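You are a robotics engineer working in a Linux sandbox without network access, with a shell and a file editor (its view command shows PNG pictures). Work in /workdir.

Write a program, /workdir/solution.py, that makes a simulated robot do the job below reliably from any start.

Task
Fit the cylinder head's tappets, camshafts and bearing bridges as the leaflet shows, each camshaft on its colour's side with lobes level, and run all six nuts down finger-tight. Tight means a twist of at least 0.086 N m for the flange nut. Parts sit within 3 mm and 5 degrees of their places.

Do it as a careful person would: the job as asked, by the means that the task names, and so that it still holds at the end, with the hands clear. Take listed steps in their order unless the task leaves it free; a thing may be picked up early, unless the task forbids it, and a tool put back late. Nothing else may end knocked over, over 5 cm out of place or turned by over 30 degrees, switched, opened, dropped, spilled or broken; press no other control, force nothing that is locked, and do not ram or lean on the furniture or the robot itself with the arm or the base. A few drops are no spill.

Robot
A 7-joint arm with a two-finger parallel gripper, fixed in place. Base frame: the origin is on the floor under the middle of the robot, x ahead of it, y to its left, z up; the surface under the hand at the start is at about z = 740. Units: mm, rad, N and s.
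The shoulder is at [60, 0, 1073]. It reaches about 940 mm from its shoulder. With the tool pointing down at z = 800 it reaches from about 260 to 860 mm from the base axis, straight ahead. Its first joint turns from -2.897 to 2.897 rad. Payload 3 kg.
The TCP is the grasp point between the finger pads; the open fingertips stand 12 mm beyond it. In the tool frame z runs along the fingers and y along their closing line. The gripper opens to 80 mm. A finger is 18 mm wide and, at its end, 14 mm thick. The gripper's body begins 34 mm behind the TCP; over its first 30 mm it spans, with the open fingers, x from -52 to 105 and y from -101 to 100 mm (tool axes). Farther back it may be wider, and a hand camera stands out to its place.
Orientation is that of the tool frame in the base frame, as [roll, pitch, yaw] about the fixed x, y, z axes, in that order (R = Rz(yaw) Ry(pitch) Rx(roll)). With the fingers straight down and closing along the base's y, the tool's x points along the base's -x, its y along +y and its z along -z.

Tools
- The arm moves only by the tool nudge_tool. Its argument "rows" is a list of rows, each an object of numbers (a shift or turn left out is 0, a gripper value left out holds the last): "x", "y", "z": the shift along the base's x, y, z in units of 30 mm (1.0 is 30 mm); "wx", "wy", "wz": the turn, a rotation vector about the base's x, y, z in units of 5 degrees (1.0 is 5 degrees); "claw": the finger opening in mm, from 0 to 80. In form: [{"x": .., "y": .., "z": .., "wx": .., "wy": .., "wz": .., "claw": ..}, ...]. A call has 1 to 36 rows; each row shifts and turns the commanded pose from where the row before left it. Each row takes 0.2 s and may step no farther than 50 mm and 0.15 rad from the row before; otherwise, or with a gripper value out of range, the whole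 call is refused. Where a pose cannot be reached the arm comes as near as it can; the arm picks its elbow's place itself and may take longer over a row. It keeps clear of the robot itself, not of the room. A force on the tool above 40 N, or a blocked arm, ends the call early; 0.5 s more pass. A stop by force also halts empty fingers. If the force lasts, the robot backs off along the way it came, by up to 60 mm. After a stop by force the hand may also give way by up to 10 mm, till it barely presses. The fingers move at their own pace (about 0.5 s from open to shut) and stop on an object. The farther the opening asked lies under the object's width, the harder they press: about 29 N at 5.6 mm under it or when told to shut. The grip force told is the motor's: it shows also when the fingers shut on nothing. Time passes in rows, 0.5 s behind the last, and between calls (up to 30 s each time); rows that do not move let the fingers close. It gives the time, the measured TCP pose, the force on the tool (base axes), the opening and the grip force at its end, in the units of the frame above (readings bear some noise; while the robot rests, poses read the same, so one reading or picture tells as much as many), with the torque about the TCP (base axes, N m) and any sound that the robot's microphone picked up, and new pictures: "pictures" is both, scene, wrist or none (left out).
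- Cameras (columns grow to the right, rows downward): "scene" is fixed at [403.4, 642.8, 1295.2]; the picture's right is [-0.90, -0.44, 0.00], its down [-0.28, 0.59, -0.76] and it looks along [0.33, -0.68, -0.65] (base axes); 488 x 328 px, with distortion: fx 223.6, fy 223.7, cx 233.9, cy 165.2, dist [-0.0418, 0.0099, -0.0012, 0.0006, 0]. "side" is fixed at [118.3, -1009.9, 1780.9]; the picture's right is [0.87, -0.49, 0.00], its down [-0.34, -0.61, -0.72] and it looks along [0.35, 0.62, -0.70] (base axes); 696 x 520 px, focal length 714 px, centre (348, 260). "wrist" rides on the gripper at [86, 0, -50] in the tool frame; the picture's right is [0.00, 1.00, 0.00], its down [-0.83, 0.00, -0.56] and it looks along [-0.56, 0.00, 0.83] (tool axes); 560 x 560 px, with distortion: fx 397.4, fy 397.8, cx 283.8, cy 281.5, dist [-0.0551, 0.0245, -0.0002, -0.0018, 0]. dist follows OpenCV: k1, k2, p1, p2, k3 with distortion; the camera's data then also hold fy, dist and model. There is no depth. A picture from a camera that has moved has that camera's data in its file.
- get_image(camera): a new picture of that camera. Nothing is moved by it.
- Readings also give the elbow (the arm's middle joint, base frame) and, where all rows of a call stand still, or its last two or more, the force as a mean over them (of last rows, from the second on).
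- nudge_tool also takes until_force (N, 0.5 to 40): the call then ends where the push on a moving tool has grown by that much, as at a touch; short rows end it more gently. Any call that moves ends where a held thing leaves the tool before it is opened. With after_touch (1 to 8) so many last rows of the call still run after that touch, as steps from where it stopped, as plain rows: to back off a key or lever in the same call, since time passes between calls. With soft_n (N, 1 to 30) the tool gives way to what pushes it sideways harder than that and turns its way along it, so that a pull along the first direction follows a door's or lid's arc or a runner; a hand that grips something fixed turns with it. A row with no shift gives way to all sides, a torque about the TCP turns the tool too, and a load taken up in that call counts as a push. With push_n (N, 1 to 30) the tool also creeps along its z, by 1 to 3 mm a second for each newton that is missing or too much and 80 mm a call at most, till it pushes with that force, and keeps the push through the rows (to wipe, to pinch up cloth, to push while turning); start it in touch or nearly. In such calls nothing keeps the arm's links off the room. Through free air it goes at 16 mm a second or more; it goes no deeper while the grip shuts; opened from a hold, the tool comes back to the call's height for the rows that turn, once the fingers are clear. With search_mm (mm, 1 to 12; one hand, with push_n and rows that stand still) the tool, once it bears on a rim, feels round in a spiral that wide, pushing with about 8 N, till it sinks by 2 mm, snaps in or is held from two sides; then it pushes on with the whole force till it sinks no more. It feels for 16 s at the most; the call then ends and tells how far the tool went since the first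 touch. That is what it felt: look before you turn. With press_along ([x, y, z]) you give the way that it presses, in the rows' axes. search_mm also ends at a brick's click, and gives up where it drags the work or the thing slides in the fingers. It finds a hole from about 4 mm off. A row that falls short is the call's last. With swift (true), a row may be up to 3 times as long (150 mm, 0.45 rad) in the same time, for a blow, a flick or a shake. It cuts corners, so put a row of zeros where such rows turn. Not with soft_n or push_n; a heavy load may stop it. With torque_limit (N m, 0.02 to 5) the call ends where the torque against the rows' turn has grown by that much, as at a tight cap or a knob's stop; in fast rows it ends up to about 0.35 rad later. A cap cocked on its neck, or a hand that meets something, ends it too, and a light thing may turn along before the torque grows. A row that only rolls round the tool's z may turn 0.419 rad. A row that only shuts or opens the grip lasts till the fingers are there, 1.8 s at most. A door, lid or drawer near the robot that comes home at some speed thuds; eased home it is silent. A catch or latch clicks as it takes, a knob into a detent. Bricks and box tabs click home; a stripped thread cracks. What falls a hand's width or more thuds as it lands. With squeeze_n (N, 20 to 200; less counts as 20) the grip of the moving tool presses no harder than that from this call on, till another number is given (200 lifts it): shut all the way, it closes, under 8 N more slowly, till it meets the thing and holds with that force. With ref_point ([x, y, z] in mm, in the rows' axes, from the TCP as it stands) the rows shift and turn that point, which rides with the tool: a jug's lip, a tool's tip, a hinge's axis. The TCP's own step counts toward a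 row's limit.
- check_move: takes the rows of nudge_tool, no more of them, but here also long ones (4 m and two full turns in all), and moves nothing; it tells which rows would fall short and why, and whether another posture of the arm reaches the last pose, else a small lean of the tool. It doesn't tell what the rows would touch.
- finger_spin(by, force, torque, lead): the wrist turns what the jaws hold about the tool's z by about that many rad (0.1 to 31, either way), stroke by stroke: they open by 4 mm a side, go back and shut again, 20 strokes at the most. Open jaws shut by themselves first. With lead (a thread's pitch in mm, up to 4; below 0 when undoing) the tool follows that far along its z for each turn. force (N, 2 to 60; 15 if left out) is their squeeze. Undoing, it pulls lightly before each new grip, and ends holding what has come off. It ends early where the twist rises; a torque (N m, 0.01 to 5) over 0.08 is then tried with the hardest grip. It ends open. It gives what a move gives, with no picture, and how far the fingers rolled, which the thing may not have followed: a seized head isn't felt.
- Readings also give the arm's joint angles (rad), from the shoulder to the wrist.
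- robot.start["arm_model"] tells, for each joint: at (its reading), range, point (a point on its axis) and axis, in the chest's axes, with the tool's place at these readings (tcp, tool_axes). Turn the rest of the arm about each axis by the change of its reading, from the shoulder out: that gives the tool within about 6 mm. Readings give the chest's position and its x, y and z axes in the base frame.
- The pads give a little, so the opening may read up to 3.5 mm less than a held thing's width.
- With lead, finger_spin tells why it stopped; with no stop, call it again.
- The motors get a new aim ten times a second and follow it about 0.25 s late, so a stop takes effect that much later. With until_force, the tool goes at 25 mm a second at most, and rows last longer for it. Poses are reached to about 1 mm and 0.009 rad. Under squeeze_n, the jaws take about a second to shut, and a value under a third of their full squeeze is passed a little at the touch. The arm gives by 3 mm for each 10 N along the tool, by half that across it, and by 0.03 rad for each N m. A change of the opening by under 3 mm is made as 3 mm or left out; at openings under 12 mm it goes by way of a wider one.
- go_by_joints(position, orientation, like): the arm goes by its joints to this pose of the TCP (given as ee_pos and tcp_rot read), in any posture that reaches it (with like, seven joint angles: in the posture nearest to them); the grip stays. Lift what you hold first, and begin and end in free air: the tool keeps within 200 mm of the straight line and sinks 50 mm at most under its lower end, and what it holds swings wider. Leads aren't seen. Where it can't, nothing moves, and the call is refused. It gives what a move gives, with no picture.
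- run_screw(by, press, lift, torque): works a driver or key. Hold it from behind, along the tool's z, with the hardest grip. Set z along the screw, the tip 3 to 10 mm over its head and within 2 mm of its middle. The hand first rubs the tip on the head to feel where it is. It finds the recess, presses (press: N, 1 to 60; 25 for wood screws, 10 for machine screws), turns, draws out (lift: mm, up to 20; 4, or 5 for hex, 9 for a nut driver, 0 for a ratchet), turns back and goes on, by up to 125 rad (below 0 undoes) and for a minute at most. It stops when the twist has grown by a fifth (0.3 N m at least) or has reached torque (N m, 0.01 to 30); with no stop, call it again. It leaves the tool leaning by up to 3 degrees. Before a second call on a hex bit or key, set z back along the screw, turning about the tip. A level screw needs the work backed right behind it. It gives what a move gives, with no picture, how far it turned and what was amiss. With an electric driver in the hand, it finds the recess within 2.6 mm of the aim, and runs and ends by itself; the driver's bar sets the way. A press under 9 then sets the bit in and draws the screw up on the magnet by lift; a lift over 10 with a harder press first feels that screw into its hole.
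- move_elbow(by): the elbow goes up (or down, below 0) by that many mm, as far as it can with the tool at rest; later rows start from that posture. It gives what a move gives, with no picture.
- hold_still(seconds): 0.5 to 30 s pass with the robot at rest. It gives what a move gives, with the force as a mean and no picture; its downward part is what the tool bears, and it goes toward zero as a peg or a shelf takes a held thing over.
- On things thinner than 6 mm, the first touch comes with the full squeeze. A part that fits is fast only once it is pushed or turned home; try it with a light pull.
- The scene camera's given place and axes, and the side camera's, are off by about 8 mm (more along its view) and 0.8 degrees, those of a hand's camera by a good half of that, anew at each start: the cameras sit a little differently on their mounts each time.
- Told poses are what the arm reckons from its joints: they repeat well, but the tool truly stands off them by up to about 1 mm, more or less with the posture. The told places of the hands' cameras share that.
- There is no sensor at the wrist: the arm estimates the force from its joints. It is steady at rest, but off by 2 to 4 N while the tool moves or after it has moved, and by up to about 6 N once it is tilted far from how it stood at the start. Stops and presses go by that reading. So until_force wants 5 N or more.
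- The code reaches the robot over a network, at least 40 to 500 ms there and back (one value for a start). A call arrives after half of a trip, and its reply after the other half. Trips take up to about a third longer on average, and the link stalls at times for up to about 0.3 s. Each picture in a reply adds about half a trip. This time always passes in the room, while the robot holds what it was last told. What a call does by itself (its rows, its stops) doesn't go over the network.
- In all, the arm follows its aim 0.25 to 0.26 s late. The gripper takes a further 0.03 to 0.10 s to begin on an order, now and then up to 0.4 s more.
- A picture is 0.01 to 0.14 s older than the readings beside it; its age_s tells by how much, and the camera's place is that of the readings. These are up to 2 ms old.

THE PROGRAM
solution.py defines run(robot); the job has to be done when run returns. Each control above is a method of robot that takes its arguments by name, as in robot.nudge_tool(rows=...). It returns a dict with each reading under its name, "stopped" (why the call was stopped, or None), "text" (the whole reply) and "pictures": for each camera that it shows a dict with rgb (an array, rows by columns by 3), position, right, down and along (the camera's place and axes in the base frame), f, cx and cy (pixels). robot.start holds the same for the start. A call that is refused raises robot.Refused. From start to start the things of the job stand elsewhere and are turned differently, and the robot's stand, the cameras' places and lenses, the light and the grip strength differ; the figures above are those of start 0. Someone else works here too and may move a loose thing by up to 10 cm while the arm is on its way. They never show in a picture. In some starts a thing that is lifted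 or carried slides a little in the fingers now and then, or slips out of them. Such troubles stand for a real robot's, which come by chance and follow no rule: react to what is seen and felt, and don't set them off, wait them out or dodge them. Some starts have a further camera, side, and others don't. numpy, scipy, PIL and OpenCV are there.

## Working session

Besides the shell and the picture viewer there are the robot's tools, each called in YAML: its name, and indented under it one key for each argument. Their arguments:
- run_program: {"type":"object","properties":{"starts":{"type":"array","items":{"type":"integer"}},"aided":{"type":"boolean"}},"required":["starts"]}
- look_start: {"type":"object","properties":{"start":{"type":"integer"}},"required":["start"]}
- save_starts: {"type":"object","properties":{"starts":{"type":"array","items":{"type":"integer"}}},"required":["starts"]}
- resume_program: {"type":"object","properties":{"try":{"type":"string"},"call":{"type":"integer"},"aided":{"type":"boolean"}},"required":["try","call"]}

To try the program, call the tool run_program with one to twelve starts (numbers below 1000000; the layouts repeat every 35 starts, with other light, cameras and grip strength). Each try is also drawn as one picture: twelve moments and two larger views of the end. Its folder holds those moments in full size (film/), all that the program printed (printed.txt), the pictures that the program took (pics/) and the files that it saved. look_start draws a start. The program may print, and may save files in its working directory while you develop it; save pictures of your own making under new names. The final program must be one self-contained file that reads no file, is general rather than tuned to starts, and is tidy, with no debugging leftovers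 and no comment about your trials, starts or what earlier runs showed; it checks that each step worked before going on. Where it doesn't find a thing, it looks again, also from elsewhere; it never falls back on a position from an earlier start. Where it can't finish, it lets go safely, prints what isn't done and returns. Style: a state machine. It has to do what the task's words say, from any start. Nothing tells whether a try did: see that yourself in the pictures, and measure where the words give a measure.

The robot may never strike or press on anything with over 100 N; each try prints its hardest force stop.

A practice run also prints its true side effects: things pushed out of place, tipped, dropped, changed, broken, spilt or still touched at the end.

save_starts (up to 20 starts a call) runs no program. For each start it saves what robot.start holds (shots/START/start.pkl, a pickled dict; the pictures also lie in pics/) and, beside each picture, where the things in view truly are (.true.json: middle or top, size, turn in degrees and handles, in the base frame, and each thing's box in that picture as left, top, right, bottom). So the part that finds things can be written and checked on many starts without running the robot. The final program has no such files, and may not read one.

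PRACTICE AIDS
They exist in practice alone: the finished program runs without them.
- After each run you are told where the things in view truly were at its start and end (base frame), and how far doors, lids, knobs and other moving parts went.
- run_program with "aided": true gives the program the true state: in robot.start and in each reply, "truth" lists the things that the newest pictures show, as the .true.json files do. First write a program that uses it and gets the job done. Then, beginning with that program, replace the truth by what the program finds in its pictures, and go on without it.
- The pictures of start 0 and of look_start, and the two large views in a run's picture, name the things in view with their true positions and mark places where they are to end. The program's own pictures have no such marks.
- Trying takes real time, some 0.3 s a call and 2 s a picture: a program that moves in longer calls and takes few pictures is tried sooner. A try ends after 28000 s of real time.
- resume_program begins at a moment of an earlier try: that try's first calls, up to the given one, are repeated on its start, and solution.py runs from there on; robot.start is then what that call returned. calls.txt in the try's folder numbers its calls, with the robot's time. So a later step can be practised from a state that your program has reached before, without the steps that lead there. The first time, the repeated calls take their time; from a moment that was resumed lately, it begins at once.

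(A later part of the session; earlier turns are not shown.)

```bash
cd /workdir && cat src/g_job.py
```

```text
# ---------------------------------------------------------------- the job

class State(Enum):
    FIND_HEAD = auto()
    CALIBRATE = auto()
    SURVEY = auto()
    CHOOSE = auto()
    APPROACH = auto()
    GRASP = auto()
    SLIDE = auto()
    CARRY = auto()
    SET_DOWN = auto()
    ALIGN = auto()
    INSERT = auto()
    FASTEN = auto()
    UNDO = auto()
    LEVEL = auto()
    VERIFY = auto()
    INSPECT = auto()
    PUT_BACK = auto()
    LOOK_AGAIN = auto()
    SEARCH = auto()
    EXAMINE = auto()
    WITHDRAW = auto()
    DONE = auto()


ABOVE_ALL = TABLE + 305    # the hand stays higher than this until it has seen what stands on the bench
TORQUE = 0.14              # N m, to which the nuts are run down
THREAD, RUN = 1.25, 7.5    # the studs' pitch, and how far a nut goes down on them
SURVEYED = ((300, 80), (260, -130), (100, 270), (-120, 270), (-260, 110), (-320, -100))


class Job:
    """The state machine. Each state has a method of its name, which returns the next state."""

    def __init__(self, robot):
        self.robot, self.arm = robot, Arm(robot)
        self.correction = np.eye(4)
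        self.bench = self.move = None
        self.head_views = []
        self.step = None                     # of the leaflet
        self.leads = []                      # where a fallen part may lie
        self.searches = self.setbacks = 0    # since a part was last fitted

    def run(self):
        state = State.FIND_HEAD
        while state is not State.DONE:
            note('==', state.name)  #dev
            try:
                state = getattr(self, state.name.lower())()
            except self.robot.Refused as refusal:
                print(f'The robot refused a call: {refusal}')
                self.arm.aim = self.arm.measured()
                state = State.DONE if state is State.WITHDRAW else State.WITHDRAW

    # ------------------------------------------------------------ seeing and moving

    def look(self):
        return View(self.robot.get_image(camera='wrist')['pictures']['wrist'], self.arm.opening, self.correction)

    def holds(self):
        return self.arm.reply['gripper_force'] > 5 and self.arm.opening > 9

    def travel(self, goal, opening=None, then=()):
        """Takes the hand, and what it holds, to a pose from which it can go on through the poses `then`."""
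        arm, terrain = self.arm, self.bench.terrain()
        points = hand_points(round(max(arm.opening, opening or 0)))
        if self.holds():
            points = np.r_[points, carried(self.move.held, self.move.part.kind.shape.skin)]
        elif arm.skewed():
            arm.square_up(terrain, points)
            note('squared', arm.reply['joint angles'])  #dev
        way = arm.route(goal, terrain, points)
        if way is None or not arm.reaches(way + list(then)):
            note('no way', way is None, at(goal), np.array(attitude(goal)) / DEG, arm.stretch(goal), arm.twist(goal), arm.reply['joint angles'])  #dev
            return False
        return arm.follow(way, claw=opening)

    def look_at(self, target, distance, pitches, twist=None, lowest=0.0, aside=0.0):
        """A list with one picture of a target, or an empty one if the arm can't get there."""
        twist = self.arm.twist(self.arm.aim) if twist is None else twist * DEG
        for tool in self.bench.viewpoints(target, distance, pitches, twist, lowest, aside)[:12:2]:
            if self.travel(tool, 80):
                return [self.look()]
        return []

    def look_round(self, target, distance, pitches, lowest):
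        """Pictures of a target from three sides."""
        nearest = np.copysign(115, self.arm.twist(self.arm.aim))
        return [view for twist in (nearest, 0, -nearest) for view in self.look_at(target, distance, pitches, twist, lowest)]

    def measure_held(self, view):
        """Finds how the part sits in the fingers, if the picture shows that well."""
        move, kind = self.move, self.move.part.kind
        starts = twists(x=(0, -3, 3), z=(0, -3, 3, 7), pitch=(0, -7, 7, -14, 14) if kind.long else (0,))
        pose, quality = best_fit(kind.shape, view.tool @ move.held, [view], kind.sway, starts, (), view.tool, 0.012)
        note('held', kind.name, f'q{quality:.2f}', six(inv(view.tool) @ pose @ move.grasp.tool), 'w', self.arm.opening)  #dev
        keep('held', view, [(kind.shape, pose)], prior=view.tool @ move.held)  #dev
        if quality > kind.sure and not move.grasp.slack:
            move.held = inv(view.tool) @ pose

    def head_in(self, view, covers):
        """The head's pose as a picture shows it. This takes out the arm's error in its present posture."""
        head = self.bench.head
        pose, quality = fit(HEAD, head, [view], (1, 1, 0.7, 0, 0, 0.002), CLOSING_IN, covers + self.bench.fitted()[1:])
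        note('head', f'q{quality:.2f}', six(inv(head) @ pose))  #dev
        return pose if quality > 0.3 and alike(pose, head, 3.5, 0.02) else head

    def seen_in(self, seat):
        """Looks at a seat. Returns the pose of what is in it relative to the seat, or None if that doesn't show."""
        bench, kind, view = self.bench, seat.kind, self.look()
        seated = self.head_in(view, [(kind.shape, bench.head @ seat.pose)]) @ seat.pose
        starts = twists(z=(0, 3, 6), roll=(0, -8, 8, -16, 16) if kind.rolls_in_seat else (0,),
                        yaw=(0, -20, 20) if kind is NUT_KIND else (0,))
        pose, quality = best_fit(kind.shape, seated, [view], kind.rattle, starts, bench.fitted(but=seat))
        note('verify', kind.name, f'q{quality:.2f}', six(inv(seated) @ pose), tilts())  #dev
        keep('verify', view, [(kind.shape, pose)], prior=seated)  #dev
        return inv(seated) @ pose if quality > kind.sure else None

    def gap(self):
        """How high the tool is over where it has the part in its place."""
        return at(self.arm.measured())[2] - at(self.move.place)[2]

    def let_go(self):
        move = self.move
        self.arm.grip(move.part.kind.to_leave(move.grasp))
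        self.arm.rise(move.part.kind.peek, 15)

    def lost(self):
        """The part is no longer in the fingers, and it isn't known how it lies."""
        part = self.move.part
        part.pose, part.fallen = self.arm.aim @ self.move.held, True
        note('LOST', part.kind.name, at(inv(self.bench.head) @ part.pose))  #dev
        return State.LOOK_AGAIN

    def missed(self):
        """The part wasn't seen or gripped as expected."""
        part = self.move.part
        part.fallen |= self.bench.misses(part) > 0
        self.bench.missed.append((part.kind, at(part.pose)))
        note('MISSED', part.kind.name, at(inv(self.bench.head) @ part.pose))  #dev
        return State.LOOK_AGAIN

    # ------------------------------------------------------------ finding the things

    def find_head(self):
        def sighting(view, centre=(200, 0, DECK), half=750, step=4):
            found = Plan([view], centre, half, step).seek(HEAD, shift(z=DECK), np.arange(0, 360, 6) * DEG, 1)
            return found[0] if found else (0, shift(500, 0, DECK))

        def guesses():
            views = [View(picture, self.arm.opening if camera == 'wrist' else None)
                     for camera, picture in self.robot.start['pictures'].items()]
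            yield from sorted(map(sighting, views), key=lambda found: -found[0])
            for bearing in (0, 45, 90, -45, -90):
                for view in self.look_at(carried(turn(bearing * DEG * Z), (560, 0, DECK)), 450, (26, 18, 10), 0, ABOVE_ALL):
                    yield sighting(view)

        for score, guess in guesses():
            self.bench = Bench(self.arm, guess)
            for view in self.look_at(at(guess), 380, (30, 22, 14), -120, ABOVE_ALL) if score > 0.4 else ():
                note('guess', score, at(guess))  #dev
                score, self.bench.head = sighting(view, at(guess), 260, 3)
                note('seen', score, at(self.bench.head))  #dev
                if score > 0.6:
                    return State.CALIBRATE
        print('The cylinder head was not found.')
        return State.WITHDRAW

    def calibrate(self):
        head = self.bench.head
        for twist, aside, pitches in ((-130, 95, (30, 22, 14)), (-70, -95, (14, 22, 30)), (0, 0, (34, 26, 18)),
                                      (70, 95, (14, 22, 30)), (130, -95, (30, 22, 14))):
            self.head_views += self.look_at(at(head), 325, pitches, twist, ABOVE_ALL, aside)
        if len(self.head_views) < 3:
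            return State.WITHDRAW
        self.bench.head, self.correction = calibrate(reconcile(head, self.head_views), [], self.head_views, CLOSING_IN)
        note('cal', six(self.bench.head), six(self.correction))  #dev
        return State.SURVEY

    def survey(self):
        bench = self.bench
        views = [view for x, y in SURVEYED
                 for view in self.look_at(carried(bench.head, (x, y, -90)), 430, (32, 24, 16, 8), None, ABOVE_ALL)]
        bench.others = corners_of(other_things(self.head_views + views, bench.head), bench.head)
        bench.update(views, at(bench.head), 540)
        marks = [(kind.shape, part.pose) for kind in TAPPET_KINDS.values() for part in bench.candidates(kind)]
        bench.head, self.correction = calibrate(bench.head, marks, self.head_views + views, (6, 5, 4, 3, 3, 2, 2, 2, 1.5))
        note('cal', six(bench.head), six(self.correction))  #dev
        bench.refine(views, bench.loose)
        for view in self.head_views: keep('cal', view, [(HEAD, bench.head)])  #dev
        for view in views: keep('survey', view, [(p.kind.shape, p.pose) for p in bench.loose], head=bench.head, others=bench.others)  #dev
        inventory(bench)  #dev
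        return State.CHOOSE

    # ------------------------------------------------------------ taking a part

    def choose(self):
        seats = self.bench.next_seats()
        if not seats or seats[0].step != self.step:
            return State.INSPECT
        seats = [seat for seat in seats if seat.failures < 6]
        if not seats or self.setbacks > 14:
            return State.WITHDRAW
        self.move = self.bench.best_move(seats)
        if self.move is None:
            return State.SEARCH if self.searches < 3 else State.WITHDRAW
        m = self.move; note('move', m.part.kind.name, at(inv(self.bench.head) @ m.part.pose), m.grasp.use, f'c{m.cost:.1f}', np.array(attitude(m.pick)) / DEG, '->', at(m.seat.pose) if m.seat else f'aside {m.grasp.tilt} {at(inv(self.bench.head) @ m.goal)}', np.array(attitude(inv(self.bench.head) @ m.place)) / DEG)  #dev
        return State.APPROACH

    def approach(self):
        move, bench = self.move, self.bench
        part, kind = move.part, move.part.kind
        if not self.travel(shift(z=kind.peek) @ move.pick, kind.to_take(move.grasp), [move.pick]):
            bench.shunned.append(move.pick)
            self.setbacks += 0.5
            return State.LOOK_AGAIN if self.arm.reply['stopped'] else State.CHOOSE
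        view = self.look()
        starts = twists(x=(0, -3, 3), y=(0, -3, 3), yaw=(0, 20, -20) if kind is NUT_KIND and not part.fallen else (0,))
        if part.fallen:
            pivot, freedom = shift(*at(part.pose)), (2, 2, 0.5, 0.01, 0.01, 0.03)
        else:
            pivot, freedom = part.pose, (3, 3, 0.7 * (not part.measured), 0.04 * kind.rolls_in_seat, 0, kind.slew)
        pose, quality = best_fit(kind.shape, part.pose, [view], freedom, starts, bench.fitted(), pivot)
        note('peek', f'q{quality:.2f}', six(inv(part.pose) @ pose))  #dev
        keep('peek', view, [(kind.shape, pose)], prior=part.pose)  #dev
        if quality < kind.sure * (0.6 if part.fallen else 1):
            return self.missed()
        as_planned = part.measured or alike(pose, part.pose, 3, 4 * DEG)
        move.pick = pose @ inv(part.pose) @ move.pick
        part.pose, part.measured = pose, True
        return State.GRASP if as_planned else State.CHOOSE

    def grasp(self):
        move, arm = self.move, self.arm
        part, kind = move.part, move.part.kind
        over = shift(z=kind.peek) @ move.pick
        arm.follow([over])
        short = arm.feel(move.pick, 8, 5, 2.5)
        note('down', short, six(inv(move.pick) @ arm.measured()))  #dev
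        if short < 2.5:
            arm.settle(move.pick)
            note('settled', six(inv(move.pick) @ arm.measured()))  #dev
            if move.grasp.use == 'push':
                return State.SLIDE
            arm.grip(0)
            note('grip', arm.opening, arm.reply['gripper_force'])  #dev
            if self.holds() and abs(arm.opening - kind.width - move.grasp.bulge) < 2.5 + move.grasp.slack:
                self.bench.loose.remove(part)
                move.held = shift(*at(inv(arm.measured()) @ move.pick) * (1, 0, 1)) @ move.held
                if kind is NUT_KIND and part.seat:
                    return State.FASTEN
                return {'drag': State.SLIDE, 'roll': State.LEVEL}.get(move.grasp.use, State.CARRY)
            arm.grip(kind.to_take(move.grasp))
        arm.follow([over], 15)
        self.bench.shunned.append(move.pick)
        return self.missed()

    def slide(self):
        move, arm = self.move, self.arm
        arm.feel(move.place, 12, 5, 10)
        move.part.pose = arm.aim @ move.held
        if move.grasp.use == 'push':
            arm.follow([shift(*4 * unit(at(move.pick) - at(move.place))) @ arm.aim])
        self.let_go()
        return State.LOOK_AGAIN

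    def carry(self):
        move, arm, kind = self.move, self.arm, self.move.part.kind
        arm.rise(kind.peek - 15, 10)
        if not self.holds():
            return self.lost()
        self.measure_held(self.look())
        goal = move.goal @ inv(move.held)
        arrived = self.travel(shift(z=kind.entry + 7 if move.seat else 20) @ goal, then=[goal])
        if not self.holds():
            return self.lost()
        if not arrived:
            self.bench.shunned.append(move.place)
            return State.PUT_BACK
        return State.ALIGN if move.seat else State.SET_DOWN

    def set_down(self):
        move, arm, part = self.move, self.arm, self.move.part
        self.measure_held(self.look())
        place = move.goal @ inv(move.held)
        arm.follow([shift(z=20) @ place], 15)
        if self.holds():
            arm.feel(shift(z=-2) @ place, 6, 2, 5)
        note('set down', six(inv(place) @ arm.measured()), arm.reply['force'])  #dev
        if not self.holds():
            return self.lost()
        self.let_go()
        self.setbacks += 1
        part.pose, part.measured = move.goal, False
        if part.fallen:
            self.leads = [part]
            return State.EXAMINE
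        self.bench.loose.append(part)
        return State.CHOOSE

    # ------------------------------------------------------------ fitting it

    def align(self):
        move, arm, kind = self.move, self.arm, self.move.part.kind
        for _ in range(4):
            view = self.look()
            self.measure_held(view)
            head = self.head_in(view, [(kind.shape, view.tool @ move.held)])
            move.place = head @ inv(self.bench.head) @ move.goal @ inv(move.held)
            wanted = shift(z=kind.entry + 7) @ move.place
            error = wanted @ inv(view.tool)
            aside = norm((carried(error, at(view.tool @ move.held)) - at(view.tool @ move.held))[:2])
            note('align', six(inv(view.tool) @ wanted), aside)  #dev
            keep('align', view, [(HEAD, head), (kind.shape, view.tool @ move.held)], head=self.bench.head)  #dev
            move.bias = arm.aim @ inv(view.tool)
            if aside < 0.6 and norm(turn_of(error)) < 0.012:
                break
            arm.follow([move.bias @ wanted], 10)
            if not self.holds():
                return self.lost()
        return State.INSERT

    def insert(self):
        move, arm, kind = self.move, self.arm, self.move.part.kind
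        arm.feel(shift(z=kind.drop or -2) @ move.bias @ move.place, kind.push, 2, 4.5)
        note('insert', 'gap', self.gap(), six(inv(move.place) @ arm.measured()), arm.reply['force'])  #dev
        if self.gap() > kind.lodged and self.holds():
            arm.press(8, search_mm=3)
            note('search', 'gap', self.gap(), six(inv(move.place) @ arm.measured()), arm.reply['stopped'])  #dev
        if self.gap() > kind.lodged and self.holds():
            keep('stuck', self.look(), [])  #dev
            move.seat.failures += 1
            arm.follow([shift(z=kind.entry + 7) @ move.place], 10)
            if not self.holds():
                return self.lost()
            return State.ALIGN if move.seat.failures % 3 else State.PUT_BACK
        if kind is NUT_KIND:
            return State.FASTEN if self.holds() else self.lost()
        self.let_go()
        return State.VERIFY

    def fasten(self):
        move, arm, height = self.move, self.arm, RUN
        move.place, move.held = move.place @ move.held @ move.grasp.tool, inv(move.grasp.tool)
        if move.part.seat:    # it was found on its stud
            height = np.clip(at(move.part.pose)[2] - at(move.goal)[2], 0, RUN)
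            move.place, move.part.seat = shift(z=-height) @ move.pick, None
        arm.grip(NUT_KIND.to_leave(move.grasp))
        for _ in range(6):
            over_stud = shift(*at(move.place) + height * Z) @ hand(attitude(arm.aim)[0])
            arm.follow([over_stud], 5)
            arm.settle(over_stud)
            rolled = arm.spin(by=31, force=20, torque=TORQUE, lead=THREAD)
            height = max(0, height - rolled * THREAD / (2 * np.pi))
            note('spin', f'rolled {rolled:.1f} left {height:.1f} gap', self.gap(), six(inv(move.place) @ arm.measured())[:18], arm.reply['stopped'])  #dev
            if 'twist' in (arm.reply['stopped'] or ''):
                if height > 3.5:
                    break
                arm.rise(NUT_KIND.peek, 15)
                return State.VERIFY
        return State.UNDO

    def undo(self):
        """Takes off a nut that has jammed before it was down, or that doesn't get tight."""
        move, arm = self.move, self.arm
        move.seat.failures += 1
        for _ in range(3):
            rolled = arm.spin(by=-31, force=20, lead=-THREAD)
            note('undo', rolled, 'gap', self.gap(), arm.opening, arm.reply['gripper_force'], arm.reply['stopped'])  #dev
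            if self.holds():
                move.goal = flat(*at(move.goal), heading((arm.aim @ move.held)[:, 0]))
                arm.rise(NUT_KIND.entry, 10)
                break
        return State.ALIGN if self.holds() else self.lost()

    def level(self):
        """Rolls a camshaft in its seat till its lobes are level."""
        move, arm = self.move, self.arm
        self.measure_held(self.look())
        shaft = arm.measured() @ move.held
        roll = turn_of(inv(move.goal) @ shaft)[0]
        note('level', roll / DEG, tilts())  #dev
        arm.follow([turn(-roll * move.goal[:3, 0], at(shaft)) @ arm.aim])
        self.let_go()
        return State.VERIFY

    def verify(self):
        seat = self.move.seat
        off = self.seen_in(seat)
        if off is None or not seat.kind.is_in(off, *HOME):
            seat.failures += 1
            return self.lost()
        seat.filled = True
        self.searches = self.setbacks = 0
        return State.CHOOSE

    def inspect(self):
        """Checks after each step of the leaflet that the lobes are level, as fitting other parts may roll a camshaft."""
        bench = self.bench
        for seat in bench.seats:
            kind, seated = seat.kind, bench.head @ seat.pose
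            over = (shift(z=kind.peek) @ seated @ grasp.tool for grasp in kind.grasps if grasp.use == 'roll')
            if seat.filled and any(self.travel(tool, kind.width + kind.play) for tool in over):
                off = self.seen_in(seat)
                if off is not None and abs(turn_of(off)[0]) > (2.7 + 0.4 * seat.failures) * DEG:
                    seat.filled, seat.failures = False, seat.failures + 1
                    bench.loose.append(Part(kind, seated @ off, score=3, seat=seat))
        seats = bench.next_seats()
        if seats and seats[0].step > LAST_STEP:  #dev
            return State.WITHDRAW  #dev
        if not seats:
            return State.WITHDRAW
        self.step = seats[0].step
        return State.CHOOSE

    # ------------------------------------------------------------ when a part isn't where it should be

    def put_back(self):
        move, part = self.move, self.move.part
        move.seat, move.goal, part.fallen = None, move.pick @ inv(move.grasp.tool), True
        if not self.travel(shift(z=20) @ move.goal @ inv(move.held)):
            now = self.arm.aim @ move.held
            move.goal = shift(z=-self.bench.terrain().headroom(carried(now, part.kind.shape.skin), 0)) @ now
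        return State.SET_DOWN if self.holds() else self.lost()

    def look_again(self):
        bench, part, kind = self.bench, self.move.part, self.move.part.kind
        self.setbacks += 1
        spot = np.r_[at(part.pose)[:2], bench.level + 15]
        lowest = DECK + 60 + kind.shape.radius
        if part.fallen:
            self.arm.grip(max(self.arm.opening, kind.width + 6))
            self.arm.rise(max(0.0, lowest + 20 - at(self.arm.aim)[2]), 20)
        views = self.look_round(spot, 300 + 1.3 * kind.shape.radius, (24, 16, 32, 8), lowest)
        known = bench.loose = [other for other in bench.loose if other is not part]
        bench.update(views, spot, 260)
        if part.fallen:    # what has newly turned up of its kind may lie in any way
            bench.loose = [new for new in bench.loose
                           if new.kind is not kind or any(norm(at(new.pose) - at(old.pose)) < 8 for old in known)]
        self.leads = [part] if part.fallen and bench.misses(part) else []
        if part.fallen or bench.lacks(kind):
            self.leads += bench.strays(kind, views, spot, 220)
        for view in views: keep('again', view, [(p.kind.shape, p.pose) for p in bench.loose + self.leads[:1]], **snapshot(self, kind, spot))  #dev
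        inventory(bench, self.leads)  #dev
        return State.EXAMINE if part.fallen or self.leads else State.CHOOSE

    def search(self):
        bench = self.bench
        self.searches += 1
        twist = 100 * np.cos(2 * self.searches)
        views = [view for x, y in SURVEYED + ((0, -170), (0, 0))
                 for view in self.look_at(carried(bench.head, (x, 0.8 * y, -90)), 430, (16, 24, 8, 32), twist, ABOVE_ALL)]
        bench.update(views, at(bench.head), 540)
        kinds = dict.fromkeys(seat.kind for seat in bench.next_seats())
        self.leads = [lead for kind in kinds if bench.lacks(kind) for lead in bench.strays(kind, views, at(bench.head), 480)]
        for view in views: keep('search', view, [(p.kind.shape, p.pose) for p in bench.loose + self.leads[:1]], **snapshot(self, list(kinds)[0], at(bench.head)))  #dev
        inventory(bench, self.leads)  #dev
        return State.EXAMINE

    def examine(self):
        if not self.leads:
            return State.CHOOSE if self.searches else State.SEARCH
        bench, lead = self.bench, self.leads.pop(0)
        kind, radius = lead.kind, lead.kind.shape.radius
        bench.loose.append(lead)
        views = self.look_round(at(lead.pose), 150 + 1.1 * radius, (4, 14, 24, 34), (DECK + 60 + radius / 2) * kind.long)
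        bench.loose.remove(lead)
        found = bench.strays(kind, views, at(lead.pose), 25 + radius, lead.pose)
        note('examined', ' | '.join(f'q{p.quality:.2f} s{p.score:.2f} {at(inv(bench.head) @ p.pose)} t{np.arccos(p.pose[2, 2]) / DEG:.0f}' for p in found))  #dev
        for view in views: keep('examine', view, [(p.kind.shape, p.pose) for p in found[:1]], **snapshot(self, kind, at(lead.pose)))  #dev
        if not found or found[0].score < kind.certain:
            bench.missed.append((kind, at(lead.pose)))
            return State.EXAMINE
        bench.adopt(found[0])
        return State.CHOOSE

    # ------------------------------------------------------------ the end

    def withdraw(self):
        arm = self.arm
        if self.holds():
            arm.feel(shift(z=TABLE - at(arm.aim)[2]) @ arm.aim, 8, 5, 0)
            self.let_go()
        arm.rise(max(0.0, ABOVE_ALL + 30 - at(arm.aim)[2]))
        for seat in self.bench.seats:
            if not seat.filled:
                print(f'Not done: the {seat.kind.name} at {at(seat.pose)[:2]} mm from the middle of the head.')
        return State.DONE


def run(robot):
    watch(robot)  #dev
    Job(robot).run()
```

```bash
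cd /workdir && cat src/e_kinds.py src/f_bench.py
```

```text
# ---------------------------------------------------------------- how each kind of part is handled

@dataclass(eq=False)
class Grasp:
    """The tool's pose in a part's frame, and its use: 'fit', set 'aside', 'drag', 'push', or 'roll' in its seat."""
    tool: np.ndarray
    cost: float
    use: str = 'fit'
    rest: np.ndarray = None    # the pose over the bench in which it puts the part down, if that isn't as laid out
    tilt: float = 0.0          # how many degrees from upright the part then comes to lie
    slack: float = 0.0         # how much wider or narrower than usual the part may be between the fingers
    bulge: float = 0.0         # how much wider than usual it is sure to be


@dataclass(eq=False)
class Kind:
    shape: Shape
    rest: float          # height of its origin over the bench as it is laid out
    face: float          # height over its origin of the plane in which it is sought
    width: float         # between the fingers
    play: float          # how much wider the fingers open to take it
    turns: np.ndarray    # yaws that map it onto itself
    yaws: np.ndarray     # yaws at which it is sought
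    step: float          # cell size at which it is sought
    score: float         # the least match that counts
    sure: float          # the least share of its edges that a close picture has to show
    certain: float       # the least score that close pictures have to give a fallen part
    peek: float          # height over the grasp from which it is measured
    entry: float         # height over its seat at which it begins to engage
    drop: float          # height over its seat from which it may be let go
    lodged: float        # height over its seat under which it has surely gone in
    push: float          # the force with which it is put in
    slew: float          # how far its yaw may be off when it has been seen from afar
    sway: tuple          # how far it tends to shift and turn in the fingers, in the tool's axes
    rattle: tuple        # how far it can shift and turn in its seat
    grasps: list
    rescues: list        # further grasps, for a part that has fallen
    stances: list        # how it may lie when it has fallen; for a long part, how each of two marks on it may
    marks: np.ndarray = None    # where these marks are
    rolls: tuple = (0,)         # by how many degrees a long part may have rolled about them

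    @property
    def name(self):
        return self.shape.name

    @property
    def long(self):
        return self.marks is not None

    @property
    def rolls_in_seat(self):
        return any(grasp.use == 'roll' for grasp in self.grasps)

    def is_in(self, off, distance, degrees):
        """Whether a part that is off its seat by a pose is within a distance and an angle of it, a roll apart."""
        axis = 0 if self.rolls_in_seat else 2
        return norm(at(off)) < distance and off[axis, axis] > np.cos(degrees * DEG) and off[2, 2] > np.cos(25 * DEG)

    def to_take(self, grasp):
        return 0 if grasp.use == 'push' else self.width + grasp.bulge + self.play + grasp.slack

    def to_leave(self, grasp):
        return 0 if grasp.use == 'push' else self.width + grasp.bulge + 6 + grasp.slack

    def settled(self, pose, level):
        """The nearest pose in which a round part rests on the bench, or in which a long one is laid out."""
        if self.long:
            return flat(*at(pose)[:2], level + self.rest, heading(pose[:, 0]))
        stance = min((stance.pose for stance in self.stances), key=lambda stance: abs(stance[2, 2] - pose[2, 2]))
        axis = np.r_[unit(pose[:2, 2]) * norm(stance[:2, 2]), stance[2, 2]]
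        lean = np.cross(pose[:3, 2], axis)
        return shift(z=level + stance[2, 3] - at(pose)[2]) @ turn(unit(lean) * np.arcsin(norm(lean)), at(pose)) @ pose

    def through(self, first, second):
        """The poses of a long part whose marks are at about two points."""
        way, middle = unit(second - first), (first + second) / 2
        level = flat(*middle, heading(way) - heading(self.marks[1] - self.marks[0])) @ shift(*-self.marks.mean(0))
        sloped = turn(np.arcsin(way[2]) * unit(np.cross(way, Z)), middle) @ level
        return [shift(*slip * way) @ turn(roll * DEG * way, middle) @ sloped for roll in self.rolls for slip in (0, -7, 7)]


def lean_cost(degrees):
    return abs(degrees) / 12 + (degrees / 25) ** 2


def tipped(height, degrees):
    return shift(z=height) @ turn(degrees * DEG * Y)


def turning_grasps(shape, lying, upside_down, back, ahead, slack):
    """Grasps on a round part that lies on its side or upside down.

    Those that lean far enough put it down a quarter turn nearer to upright, leaning the other way. The others
    only move it. The TCP stays `back` from the part's middle, and is `ahead` of it towards the top of a lying part.
    """
    def lowest(tool):
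        return carried(tool, hand_points(40))[:, 2].min() - 1.5

    def hold(stance, yaw, pitch, x=0):
        tool = shift(x, 0, stance[2, 3]) @ hand(yaw * DEG, pitch * DEG) @ shift(z=-back)
        return inv(stance) @ shift(z=max(0, -lowest(tool))) @ tool

    grasps = []
    for stance, tilt, x in ((lying, 90, ahead), (upside_down, 180, 0)):
        for yaw, pitch, after in ((0, 46, -31), (0, 50, -27), (180, -28, 49), (180, -32, 45)):
            tool, leaning = hold(stance, yaw, pitch, x), hand(yaw * DEG, after * DEG)
            pose = leaning @ inv(tool)
            floor = min(lowest(leaning), carried(pose, shape.corners)[:, 2].min())
            grasps.append(Grasp(tool, (tilt - 90) / 8, 'aside', shift(*-at(pose)[:2], -floor) @ pose, tilt - 90, slack))
        for yaw, pitch in product(range(0, 360, 30) if stance is lying else [0], (0, 15, -15, 30, -30, 44)):
            cost = tilt / 8 + (yaw % 180 > 0) + (yaw % 90 > 0)
            grasps.append(Grasp(hold(stance, yaw, pitch), cost, 'aside', stance, tilt, slack))
    return grasps


def tappet_kind(colour):
    shape, radius = TAPPETS[colour], BUCKET[colour]
    grasps = [Grasp(shift(z=13) @ hand(0, pitch * DEG), lean_cost(pitch), 'fit' if abs(pitch) < 20 else 'aside')
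              for pitch in (0, 10, -10, 19, -19, 27, -27, 35, -35, 45)]
    crest = [2 * radius]
    side = {'dark': lattice([0], (-5, -2, 2, 5), crest), 'grey': lattice((-9, -5, 5, 9), (-5, 0, 5), crest),
            'light': lattice((-6, 6), (-5, 0, 5), crest)}
    stances = [Stance(shape, tipped(13, 0), range(1), {colour: dots(3.5, 26)}),
               Stance(shape, tipped(13, 180), range(1), {'grey': dots(radius - 5, 26), 'light': dots(6, 26)})]
    stances += [Stance(shape, tipped(radius, tilt), range(0, 180, 15), side) for tilt in (90, -90)]
    return Kind(shape, rest=13, face=13, width=2 * radius, play=12, turns=np.arange(0, 360, 15) * DEG,
                yaws=np.zeros(1), step=1.5, score=1.05, sure=0.4, certain=1.75, peek=45, entry=18, drop=9, lodged=13,
                push=8, slew=0, sway=(2, 0.3, 1.5, 0.01, 0.05, 0), rattle=(0.5, 0.5, 3, 0.02, 0.02, 0),
                grasps=grasps, stances=stances,
                rescues=turning_grasps(shape, tipped(radius, 90), tipped(13, 180), back=7, ahead=0, slack=5))


def camshaft_kind(colour):
    def hold(roll, back, x=-48.6, yaw=180, pitch=0):
        return shift(x) @ turn(-roll * DEG * X) @ shift(z=back) @ hand(yaw * DEG, pitch * DEG)

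    grasps, rescues = [], []
    for roll in (0, 6, -6, 12, -12, 18, -18):    # it hangs in balance across the second lobe, and may tip if held by the shaft
        bulge = 16 * np.cos(roll * DEG)
        grasps += [Grasp(hold(roll, 2, -31) @ shift(y=(bulge - 8) / 2), lean_cost(roll), bulge=bulge),
                   Grasp(hold(roll, 2), lean_cost(roll) + 6), Grasp(hold(roll, 2), lean_cost(roll), 'roll')]
    for roll in range(-70, 290, 8):    # the long way round where the short one would stand it on a lobe's nose
        after = roll - np.clip(roll, -24, 24)
        rest = tipped(20.5, 3.8) @ turn(after * DEG * X)
        for (x, pitch), yaw, back in product(((-10, 0), (-48.6, 0), (0, 22), (0, -22), (5, 36), (5, -30)), (180, 0), (4, 8)):
            cost = abs(after) / 3 + lean_cost(pitch) + back / 4
            rescues.append(Grasp(hold(roll, back, x, yaw, pitch), cost, 'aside', rest, abs(after)))
    spots = {colour: lattice((-5, 0, 5), (-4, 4), [20]), 'grey': lattice((-4, 4), (-13, 13), [20])}
    return Kind(CAMSHAFTS[colour], rest=41.7, face=2, width=22, play=16, turns=np.zeros(1),
                yaws=np.arange(0, 360, 4) * DEG, step=2, score=0.55, sure=0.35, certain=1.9, peek=75, entry=16, drop=0,
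                lodged=2.5, push=10, slew=0.02, sway=(2, 0.3, 1.5, 0.15, 0.05, 0.01),
                rattle=(2, 0.5, 1.5, 0.08, 0.01, 0.003), grasps=grasps, rescues=rescues,
                stances=[Stance(BAND, shift(z=11), range(0, 180, 30), spots)],
                marks=lattice((-50, 50), [0], [0]), rolls=tuple(range(0, 360, 30)))


def bridge_kind():
    grasps = [Grasp(shift(0, y, 7) @ hand(np.pi / 2, pitch * DEG), lean_cost(pitch) + abs(y) / 15,
                    'fit' if abs(y) < 35 else 'drag')
              for y in (0, -15, 15, -30, -50, -62, -72) for pitch in (0, 12, -12, 22, -22, 32, -32, 44)]
    grasps += [Grasp(shift(0, -100, 6) @ hand(yaw, pitch * DEG), lean_cost(pitch) + 6, 'push')
               for yaw in (0, np.pi) for pitch in (0, -22, -30)]
    top = lattice((-5, 5), (8, 13), [22])
    return Kind(BRIDGE, rest=11, face=11, width=18, play=14, turns=np.array([0, np.pi]),
                yaws=np.arange(0, 180, 3) * DEG, step=2, score=1.1, sure=0.45, certain=2.2, peek=50, entry=31.5, drop=2,
                lodged=12, push=8, slew=0.03, sway=(2, 0.3, 1.5, 0.005, 0.006, 0.01),
                rattle=(0.7, 0.7, 2, 0.01, 0.01, 0.005), grasps=grasps, rescues=[], marks=lattice([0], STUDS, [11]),
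                stances=[Stance(EYE, shift(z=22), range(0, 360, 24), {'grey': top, 'light': top})])


def nut_kind():
    leans = [(pitch, 0) for pitch in (0, 12, -12, 22, -22, 31, -31, 44)] + [(-22, -6), (-32, -6), (31, 6), (46, 6)]
    grasps = [Grasp(flat(0, 0, 10.3, skew * DEG) @ shift(off) @ hand(0, pitch * DEG) @ shift(z=-0.05 * abs(pitch)),
                    lean_cost(pitch) + abs(skew) / 15 + abs(off) / 2, 'aside' if pitch or skew else 'fit')
              for skew in (0, 10, -10, 20, -20, 30) for pitch, off in leans]
    lying, spots = tipped(7.4, 99) @ turn(30 * DEG * Z), {'dark': dots(5, 7), 'light': dots(15, 3)}
    stances = [Stance(NUT, tipped(6, 0), range(0, 60, 20), spots), Stance(NUT, tipped(6, 180), range(0, 60, 30), spots),
               Stance(NUT, lying, range(0, 360, 20), spots)]
    return Kind(NUT, rest=6, face=4, width=13, play=12, turns=np.arange(0, 360, 60) * DEG,
                yaws=np.arange(0, 60, 12) * DEG, step=1.2, score=1.0, sure=0.35, certain=2.0, peek=40, entry=9.5, drop=5,
                lodged=8.8, push=6, slew=0.3, sway=(1, 0.3, 1, 0.005, 0.03, 0.01), rattle=(0.5, 0.5, 3, 0, 0, 0.3),
                grasps=grasps, stances=stances,
                rescues=turning_grasps(NUT, lying, tipped(6, 180), back=0, ahead=5.5, slack=3))


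TAPPET_KINDS = {colour: tappet_kind(colour) for colour in SIDES}
CAMSHAFT_KINDS = {colour: camshaft_kind(colour) for colour in SIDES}
BRIDGE_KIND, NUT_KIND = bridge_kind(), nut_kind()
KINDS = [*CAMSHAFT_KINDS.values(), BRIDGE_KIND, *TAPPET_KINDS.values(), NUT_KIND]


@dataclass(eq=False)
class Seat:
    """Where a part belongs, in the head's frame, and in which step of the leaflet."""
    step: int
    kind: Kind
    pose: np.ndarray
    filled: bool = False
    failures: int = 0


@dataclass(eq=False)
class Part:
    """A loose part where it was last seen."""
    kind: Kind
    pose: np.ndarray
    score: float = 0.0       # how well it matched when it was sought
    quality: float = 0.0     # the share of its edges that were then found
    measured: bool = False   # whether it has been seen from close by
    fallen: bool = False     # whether it may lie in any way
    seat: Seat = None        # the seat that it is partly in


def leaflet_seats():
    seats = [Seat(step, TAPPET_KINDS[colour], shift(x, SIDES[colour], -5))
             for step, colour in ((2, 'blue'), (3, 'red')) for x in BORES]
    seats += [Seat(4, CAMSHAFT_KINDS[colour], shift(0, y, WALL_TOP)) for colour, y in SIDES.items()]
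    seats += [Seat(5, BRIDGE_KIND, shift(x, 0, WALL_TOP + 11)) for x in WALLS]
    return seats + [Seat(6, NUT_KIND, shift(x, y, WALL_TOP + 28)) for x in (0, -100, 100) for y in STUDS]


@dataclass(eq=False)
class Move:
    """A part's way from where it lies to its seat, or to a better place on the bench if there is no seat."""
    cost: float
    part: Part
    grasp: Grasp
    pick: np.ndarray     # the tool's pose at the grasp
    place: np.ndarray    # the tool's pose at the end
    seat: Seat = None
    held: np.ndarray = field(init=False)    # the part's pose in the tool's frame
    goal: np.ndarray = field(init=False)    # the part's pose at the end
    bias: np.ndarray = field(init=False)    # from where the tool is to where it is told to be

    def __post_init__(self):
        self.held = inv(self.grasp.tool)
        self.goal = self.place @ self.held


# ---------------------------------------------------------------- what is known of the bench, and planning on it

HOME = 2.4, 3.5    # a part within so many mm and degrees of its seat counts as being in it


class Bench:
    """The head, the parts and the other things as they were last seen."""

    FRONT = -175    # how far in front of the head's middle parts may be put

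    def __init__(self, arm, head):
        self.arm, self.head = arm, head
        self.seats = leaflet_seats()
        self.loose, self.others, self.racks = [], [], {}
        self.shunned = []    # tool poses at which something has gone wrong
        self.missed = []     # (kind, place) where a part wasn't seen or gripped as expected

    @property
    def level(self):
        return at(self.head)[2] - 100

    def wanted(self, kind):
        return sum(seat.kind is kind and not seat.filled for seat in self.seats)

    def next_seats(self):
        """The empty seats of the first step of the leaflet that isn't done."""
        empty = [seat for seat in self.seats if not seat.filled]
        return [seat for seat in empty if seat.step == empty[0].step]

    def misses(self, part):
        return sum(kind is part.kind and norm(place - at(part.pose)) < 10 for kind, place in self.missed)

    def likeliest(self, parts):
        return sorted((part for part in parts if self.misses(part) < 5), key=lambda part: 0.25 * self.misses(part) - part.score)

    def candidates(self, kind):
        return self.likeliest(part for part in self.loose if part.kind is kind)[:self.wanted(kind)]

    def lacks(self, kind):
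        return len(self.candidates(kind)) < self.wanted(kind)

    def fitted(self, but=None):
        """The head with what is in it, as (shape, pose) pairs."""
        return [(HEAD, self.head)] + [(seat.kind.shape, self.head @ seat.pose)
< truncated lines 284-304 >
...     found.append(Part(kind, pose, score))
        self.loose = [part for part in self.loose if part not in gone]
        for part in sorted(found, key=lambda part: -part.score - part.kind.shape.radius / 60):
            if not any(overlap(part, other) for other in self.loose):
                self.loose.append(part)
        self.refine(views, [part for part in self.loose if part in found])
        for kind in CAMSHAFT_KINDS.values():
            for part in self.candidates(kind):
                self.racks.setdefault(kind, part.pose)

    def refine(self, views, parts):
        for part in parts:
            kind = part.kind
            part.pose[2, 3] = self.level + kind.rest
            part.pose = fit(kind.shape, part.pose, views, (3, 3, 0, 0, 0, kind.slew), (4, 3, 2, 2), self.fitted())[0]

    def places(self, kind, centre, half, step):
        """The points in a square on which a fallen part, or a mark of a long one, may rest."""
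        grid = np.mgrid[-half:half:step, -half:half:step, 0:1].reshape(3, -1).T + centre
        x, y, _ = carried(inv(self.head), grid).T
        terrain = self.terrain()
        grid = grid[(np.abs(x) < 600) & (np.abs(y) < 320) & (Terrain(self.others).height(grid) < TABLE + 1)]
        if not kind.long:
            layers = [(grid, terrain.height(grid, berth)) for berth in (0, 8)]
        else:
            layers = [(grid[z < terrain.height(grid, 100) + 20], z) for z in np.arange(TABLE, TABLE + 190, 7)]
        places = np.unique(np.concatenate([np.c_[cells[:, :2], z + 0 * cells[:, 2]] for cells, z in layers]), axis=0)
        for shape, pose in self.fitted() + [(part.kind.shape, part.pose) for part in self.loose]:
            if shape.radius < 30:
                places = places[norm(places - at(pose), axis=1) > shape.radius]
        return places

    def strays(self, kind, views, centre, half, lead=None):
        """Seeks a part that isn't where it is thought to be, and may lie in any way. Returns the likeliest few.

        `lead` is a pose that has been seen from afar, and that the pictures now show from close by.
        """
        if not views:
            return []
        fine = lead is not None
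        step = kind.step * (0.6 if fine and not kind.long else 1)
        covers = self.fitted()
        found = sorted(sweep(kind.stances, self.places(kind, centre, half, 1.4 * step), views, step, covers), key=lambda f: -f[0])
        if kind.long:
            found = paired(kind, found)
        found += [(1 if fine else 0.6, shift(z=height) @ self.head @ seat.pose)
                  for seat in self.seats for height in np.arange(0, kind.entry, 4)
                  if seat.kind is kind and not seat.filled and norm((at(self.head @ seat.pose) - centre)[:2]) < half]
        found += [(0.8, lead)] * fine
        parts = []
        for score, pose in found:
            freedom = (3, 3, 3, 0.2, 0.03, 0.03) if kind.long else (2, 2, 2, 0.1, 0.1, 0.1)
            pose, quality = fit(kind.shape, pose, views, freedom, (6, 4, 3, 2, 2), covers)
            parts.append(Part(kind, pose, 2 * quality + score, quality, fallen=True))
        known = [part.pose for part in self.loose if part.kind is kind]
        known += [pose for shape, pose in covers if shape is kind.shape]
        distinct = []
        for part in self.likeliest(parts):
            if all(norm(at(part.pose) - at(pose)) > 12 for pose in known):
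                known.append(part.pose)
                distinct.append(part)
        return [part for part in distinct[:6] if part.score > 1.2]

    def adopt(self, part):
        """Takes note of a part that has been measured: either it has gone home in a seat, or it is loose."""
        kind = part.kind
        for seat in self.seats:
            off = inv(self.head @ seat.pose) @ part.pose
            if seat.kind is kind and not seat.filled and kind.is_in(shift(z=-at(off)[2]) @ off, 3.5, 10):
                part.seat = seat
                seat.filled = kind is not NUT_KIND and kind.is_in(off, *HOME)
        settled = kind.settled(part.pose, self.level)
        if alike(part.pose, settled, 2.5, 3 * DEG if kind.long else 8 * DEG):
            part.pose, part.fallen = settled, settled[2, 2] < 0.9
        if not (part.seat and part.seat.filled):
            self.loose.append(part)

    def effort(self, tool, terrain, opening):
        """What speaks against a tool pose: the arm's strain and the nearness of things. Infinite if it won't do."""
        strain = self.arm.strain(tool)
        if strain == np.inf or self.arm.stretch(shift(z=50) @ tool) < self.arm.SHORTEST - 26:
            return np.inf
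        points = self.arm.bulk(tool, hand_points(opening))
        fines = ((0, np.inf), (2, 4), (4, 2), (6, 1), (10, 0.4))
        strain += 3 * sum(alike(tool, other, 25, 12 * DEG) for other in self.shunned)
        return strain + next((fine for berth, fine in fines if terrain.headroom(points, berth) < 0.5), 0)

    def holds(self, kind, pose, grasp, terrain, opening):
        """The (effort, tool pose) pairs of a grasp on a part, one for each of its like poses that will do."""
        turns = heading(pose[2]) + np.arange(0, 360, 15) * DEG if grasp.slack else kind.turns
        tools = [pose @ turn(angle * Z) @ grasp.tool for angle in turns]
        level = min(abs(tool[2, 1]) for tool in tools) + 0.15
        holds = [(self.effort(tool, terrain, opening), tool) for tool in tools
                 if tool[2, 2] < -np.cos(56 * DEG) and abs(tool[2, 1]) < level]
        return [hold for hold in holds if hold[0] < np.inf]

    def easiest(self, holds, near):
        twist = self.arm.twist(near)
        return min(((effort + 0.2 * abs(self.arm.twist(tool) - twist), tool) for effort, tool in holds),
                   key=lambda hold: hold[0], default=(np.inf, None))

    def pick(self, part, grasp, terrain):
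        effort, tool = self.easiest(self.holds(part.kind, part.pose, grasp, terrain, part.kind.to_take(grasp)), self.arm.aim)
        if part.fallen and tool is not None:
            effort += 0.3 * lean_cost(np.arccos(min(1, -tool[2, 2])) / DEG)
        return effort + grasp.cost + 0.5 * (self.misses(part) + (not part.measured)), tool

    def direct_move(self, parts, seats):
        """The easiest move that brings one of the parts straight to one of the seats, or None."""
        round_head = self.terrain(near=at(self.head))

        @cache
        def placings(seat, grasp):
            raised = shift(z=seat.kind.drop) @ self.head @ seat.pose
            return self.holds(seat.kind, raised, grasp, round_head, seat.kind.to_leave(grasp))

        best, least = None, np.inf
        for part in parts:
            terrain = self.terrain(but=part, near=at(part.pose))
            use = 'roll' if part.seat and part.kind.rolls_in_seat and not part.fallen else 'fit'
            for grasp in part.kind.grasps:
                if grasp.use != use or grasp.cost >= least:
                    continue
                cost, pick = self.pick(part, grasp, terrain)
                for order, seat in enumerate(seats):
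                    if seat.kind is part.kind and part.seat in (None, seat) and cost < least:
                        effort, place = self.easiest(placings(seat, grasp), pick)
                        total = cost + 0.5 * effort + 0.3 * order
                        if total < least:
                            best, least = Move(total, part, grasp, pick, shift(z=-seat.kind.drop) @ place, seat), total
        return best

    def easy_at(self, kind, pose, terrain, tilt=0):
        """Whether a part at a pose can well be taken upright or, if it is tilted, be turned nearer to upright."""
        righting = (grasp for grasp in kind.grasps + kind.rescues if grasp.tilt <= max(0, tilt - 16) and grasp.tilt > tilt - 100)
        grasps = righting if tilt else kind.grasps[:1]
        return any(effort < 1.5 for grasp in grasps for effort, _ in self.holds(kind, pose, grasp, terrain, kind.to_take(grasp)))

    def clear(self, body, terrain, berth):
        """Whether a part's points are over a free stretch of the bench."""
        return terrain.height(body, berth).max() < TABLE + 1 and carried(inv(self.head), body)[:, 1].min() > self.FRONT - 45

    def set_aside(self, part, grasp, pick, terrain):
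        """The tool's pose that puts a part down at the nearest clear and easy place, or None."""
        kind = part.kind
        rest = shift(z=kind.rest) if grasp.rest is None else grasp.rest
        spots = carried(self.head, lattice(range(-385, 386, 35), range(self.FRONT + 35, 106, 35), [-100]))
        for spot in spots[np.argsort(norm(spots - at(part.pose), axis=1))]:
            poses = [flat(*spot, yaw * DEG) @ rest for yaw in range(0, 360, 30)]
            for pose in sorted(poses, key=lambda pose: abs(self.arm.twist(pose @ grasp.tool) - self.arm.twist(pick))):
                if (self.clear(carried(pose, kind.shape.skin), terrain, 30 if part.fallen else 14)
                        and self.effort(pose @ grasp.tool, terrain, kind.to_leave(grasp)) < 1.5
                        and self.easy_at(kind, kind.settled(pose, self.level) if grasp.slack else pose, terrain, grasp.tilt)):
                    return pose @ grasp.tool
        return None

    def slid(self, part, grasp, pick, terrain):
        """The tool's pose that drags or pushes a part along the bench till it can be taken by its middle, or None."""
        kind = part.kind
        outwards = unit((at(pick) - at(part.pose)) * [1, 1, 0])
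        body = carried(part.pose, kind.shape.skin)
        ways = [(180, 0)] if grasp.use == 'push' else [
            (slant, veer) for veer in (0, 0.35, -0.35, 0.7, -0.7) for slant in (0, 25, -25, 50, -50, 80, -80, 110, -110)]
        for slant, veer in ways:
            way = carried(turn(slant * DEG * Z), outwards)
            for length in range(10, 170, 10):
                step = shift(*way * length) @ turn(veer * length * DEG * Z, at(pick))
                if (terrain.height(carried(step, body)).max() > TABLE + 1
                        or at(inv(self.head) @ step @ part.pose)[1] < self.FRONT
                        or self.effort(step @ pick, terrain, kind.to_leave(grasp)) == np.inf):
                    break
                if self.easy_at(kind, step @ part.pose, terrain):
                    return step @ pick
        return None

    def move_aside(self, part):
        """The easiest move that brings a part to where it can be taken upright, or nearer to that; else None."""
        kind, terrain = part.kind, self.terrain(but=part)
        if not part.fallen and (kind in CAMSHAFT_KINDS.values() or self.easy_at(kind, part.pose, terrain)):
            return None
        grasps = kind.rescues if kind in CAMSHAFT_KINDS.values() else kind.grasps + (kind.rescues if part.fallen else [])
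        picks = sorted(((*self.pick(part, grasp, terrain), grasp) for grasp in grasps), key=lambda pick: pick[0])
        for cost, pick, grasp in picks[:12]:
            if cost < np.inf:
                place = (self.slid if grasp.use in ('drag', 'push') else self.set_aside)(part, grasp, pick, terrain)
                if place is not None:
                    return Move(cost + 5, part, grasp, pick, place)
        return None

    def rescue(self):
        """A move that brings a bridge out from where the sprockets are going to overhang it, or None."""
        shafts = [(seat.kind.shape, self.head @ seat.pose) for seat in self.seats if seat.kind in CAMSHAFT_KINDS.values()]
        later = Terrain([body for shape, pose in self.fitted() + shafts for body in corners_of(shape.solids, pose)])
        for part in self.candidates(BRIDGE_KIND):
            if all(self.pick(part, grasp, later)[0] > 6 for grasp in BRIDGE_KIND.grasps if grasp.use == 'fit'):
                if move := self.move_aside(part):
                    return move
        return None

    def move_for(self, parts, seats):
        moves = [self.direct_move(parts, seats)]
        if moves[0] is None or moves[0].cost > 7:
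            moves += [self.move_aside(part) for part in parts if part.seat is None]
        return min(filter(None, moves), key=lambda move: move.cost, default=None)

    def best_move(self, seats):
        """The easiest move that fills one of the seats, or else prepares for that; None if there is none."""
        parts = [part for kind in dict.fromkeys(seat.kind for seat in seats) for part in self.candidates(kind)]
        return (self.move_for([part for part in parts if part.fallen], seats)
                or (self.rescue() if seats[0].kind in CAMSHAFT_KINDS.values() else None)
                or self.move_for([part for part in parts if not part.fallen], seats))

    def viewpoints(self, target, distance, pitches, twist, lowest, aside):
        """Tool poses from which the hand camera sees a target, best first: near the given twist and first pitch."""
        terrain, options = self.terrain(), []
        for yaw in np.arange(0, 360, 15) * DEG:
            for (order, pitch), farther in product(enumerate(pitches), (0, 70, 140) if distance < 250 else (0,)):
                camera = hand(yaw, pitch * DEG) @ MOUNT
                eye = target + aside * camera[:3, 0] - (distance + farther) * unit(camera[:3, 2] - 0.07 * camera[:3, 1])
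                tool = shift(*(eye - at(camera))) @ hand(yaw, pitch * DEG)
                points = self.arm.bulk(tool, hand_points(80))
                if terrain.headroom(points, 14) > 15 and points[:, 2].min() > lowest:
                    cost = (self.arm.strain(tool) + 0.5 * order + 0.8 * abs(self.arm.twist(tool) - twist)
                            + farther / 200 + 3 * (not terrain.in_sight(target, eye)))
                    options.append((cost, len(options), tool))
        return [tool for cost, _, tool in sorted(options) if cost < np.inf]


def overlap(part, other):
    """Whether two parts would take the same place."""
    def within(a, b):
        below = carried(inv(b.pose), (at(a.pose) - 100 * Z)[None])
        return b.kind.shape.hides(below, carried(inv(b.pose), at(a.pose) + 200 * Z), 5)[0]

    return within(part, other) or within(other, part)


def paired(kind, marks):
    """The (score, pose) pairs of a long part that go with the best pairs among the (score, pose) pairs of its marks."""
    span, pairs = norm(kind.marks[1] - kind.marks[0]), []
    for (one, first), (other, second) in product(marks, marks):
        way = at(second) - at(first)
        along = unit(way * [1, 1, 0])
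        if abs(norm(way) - span) < 9 and min(abs(along @ first[:3, 1]), abs(along @ second[:3, 1])) > 0.9:
            pairs.append(((one + other) / 2, at(first), at(second)))
    best = []
    for score, *ends in sorted(pairs, key=lambda pair: -pair[0]):
        if len(best) < max(4, 12 // len(kind.rolls)) and all(norm(np.subtract(ends, others)) > 15 for _, *others in best):
            best.append((score, *ends))
    return [(score, pose) for score, *ends in best for pose in kind.through(*ends)]
```

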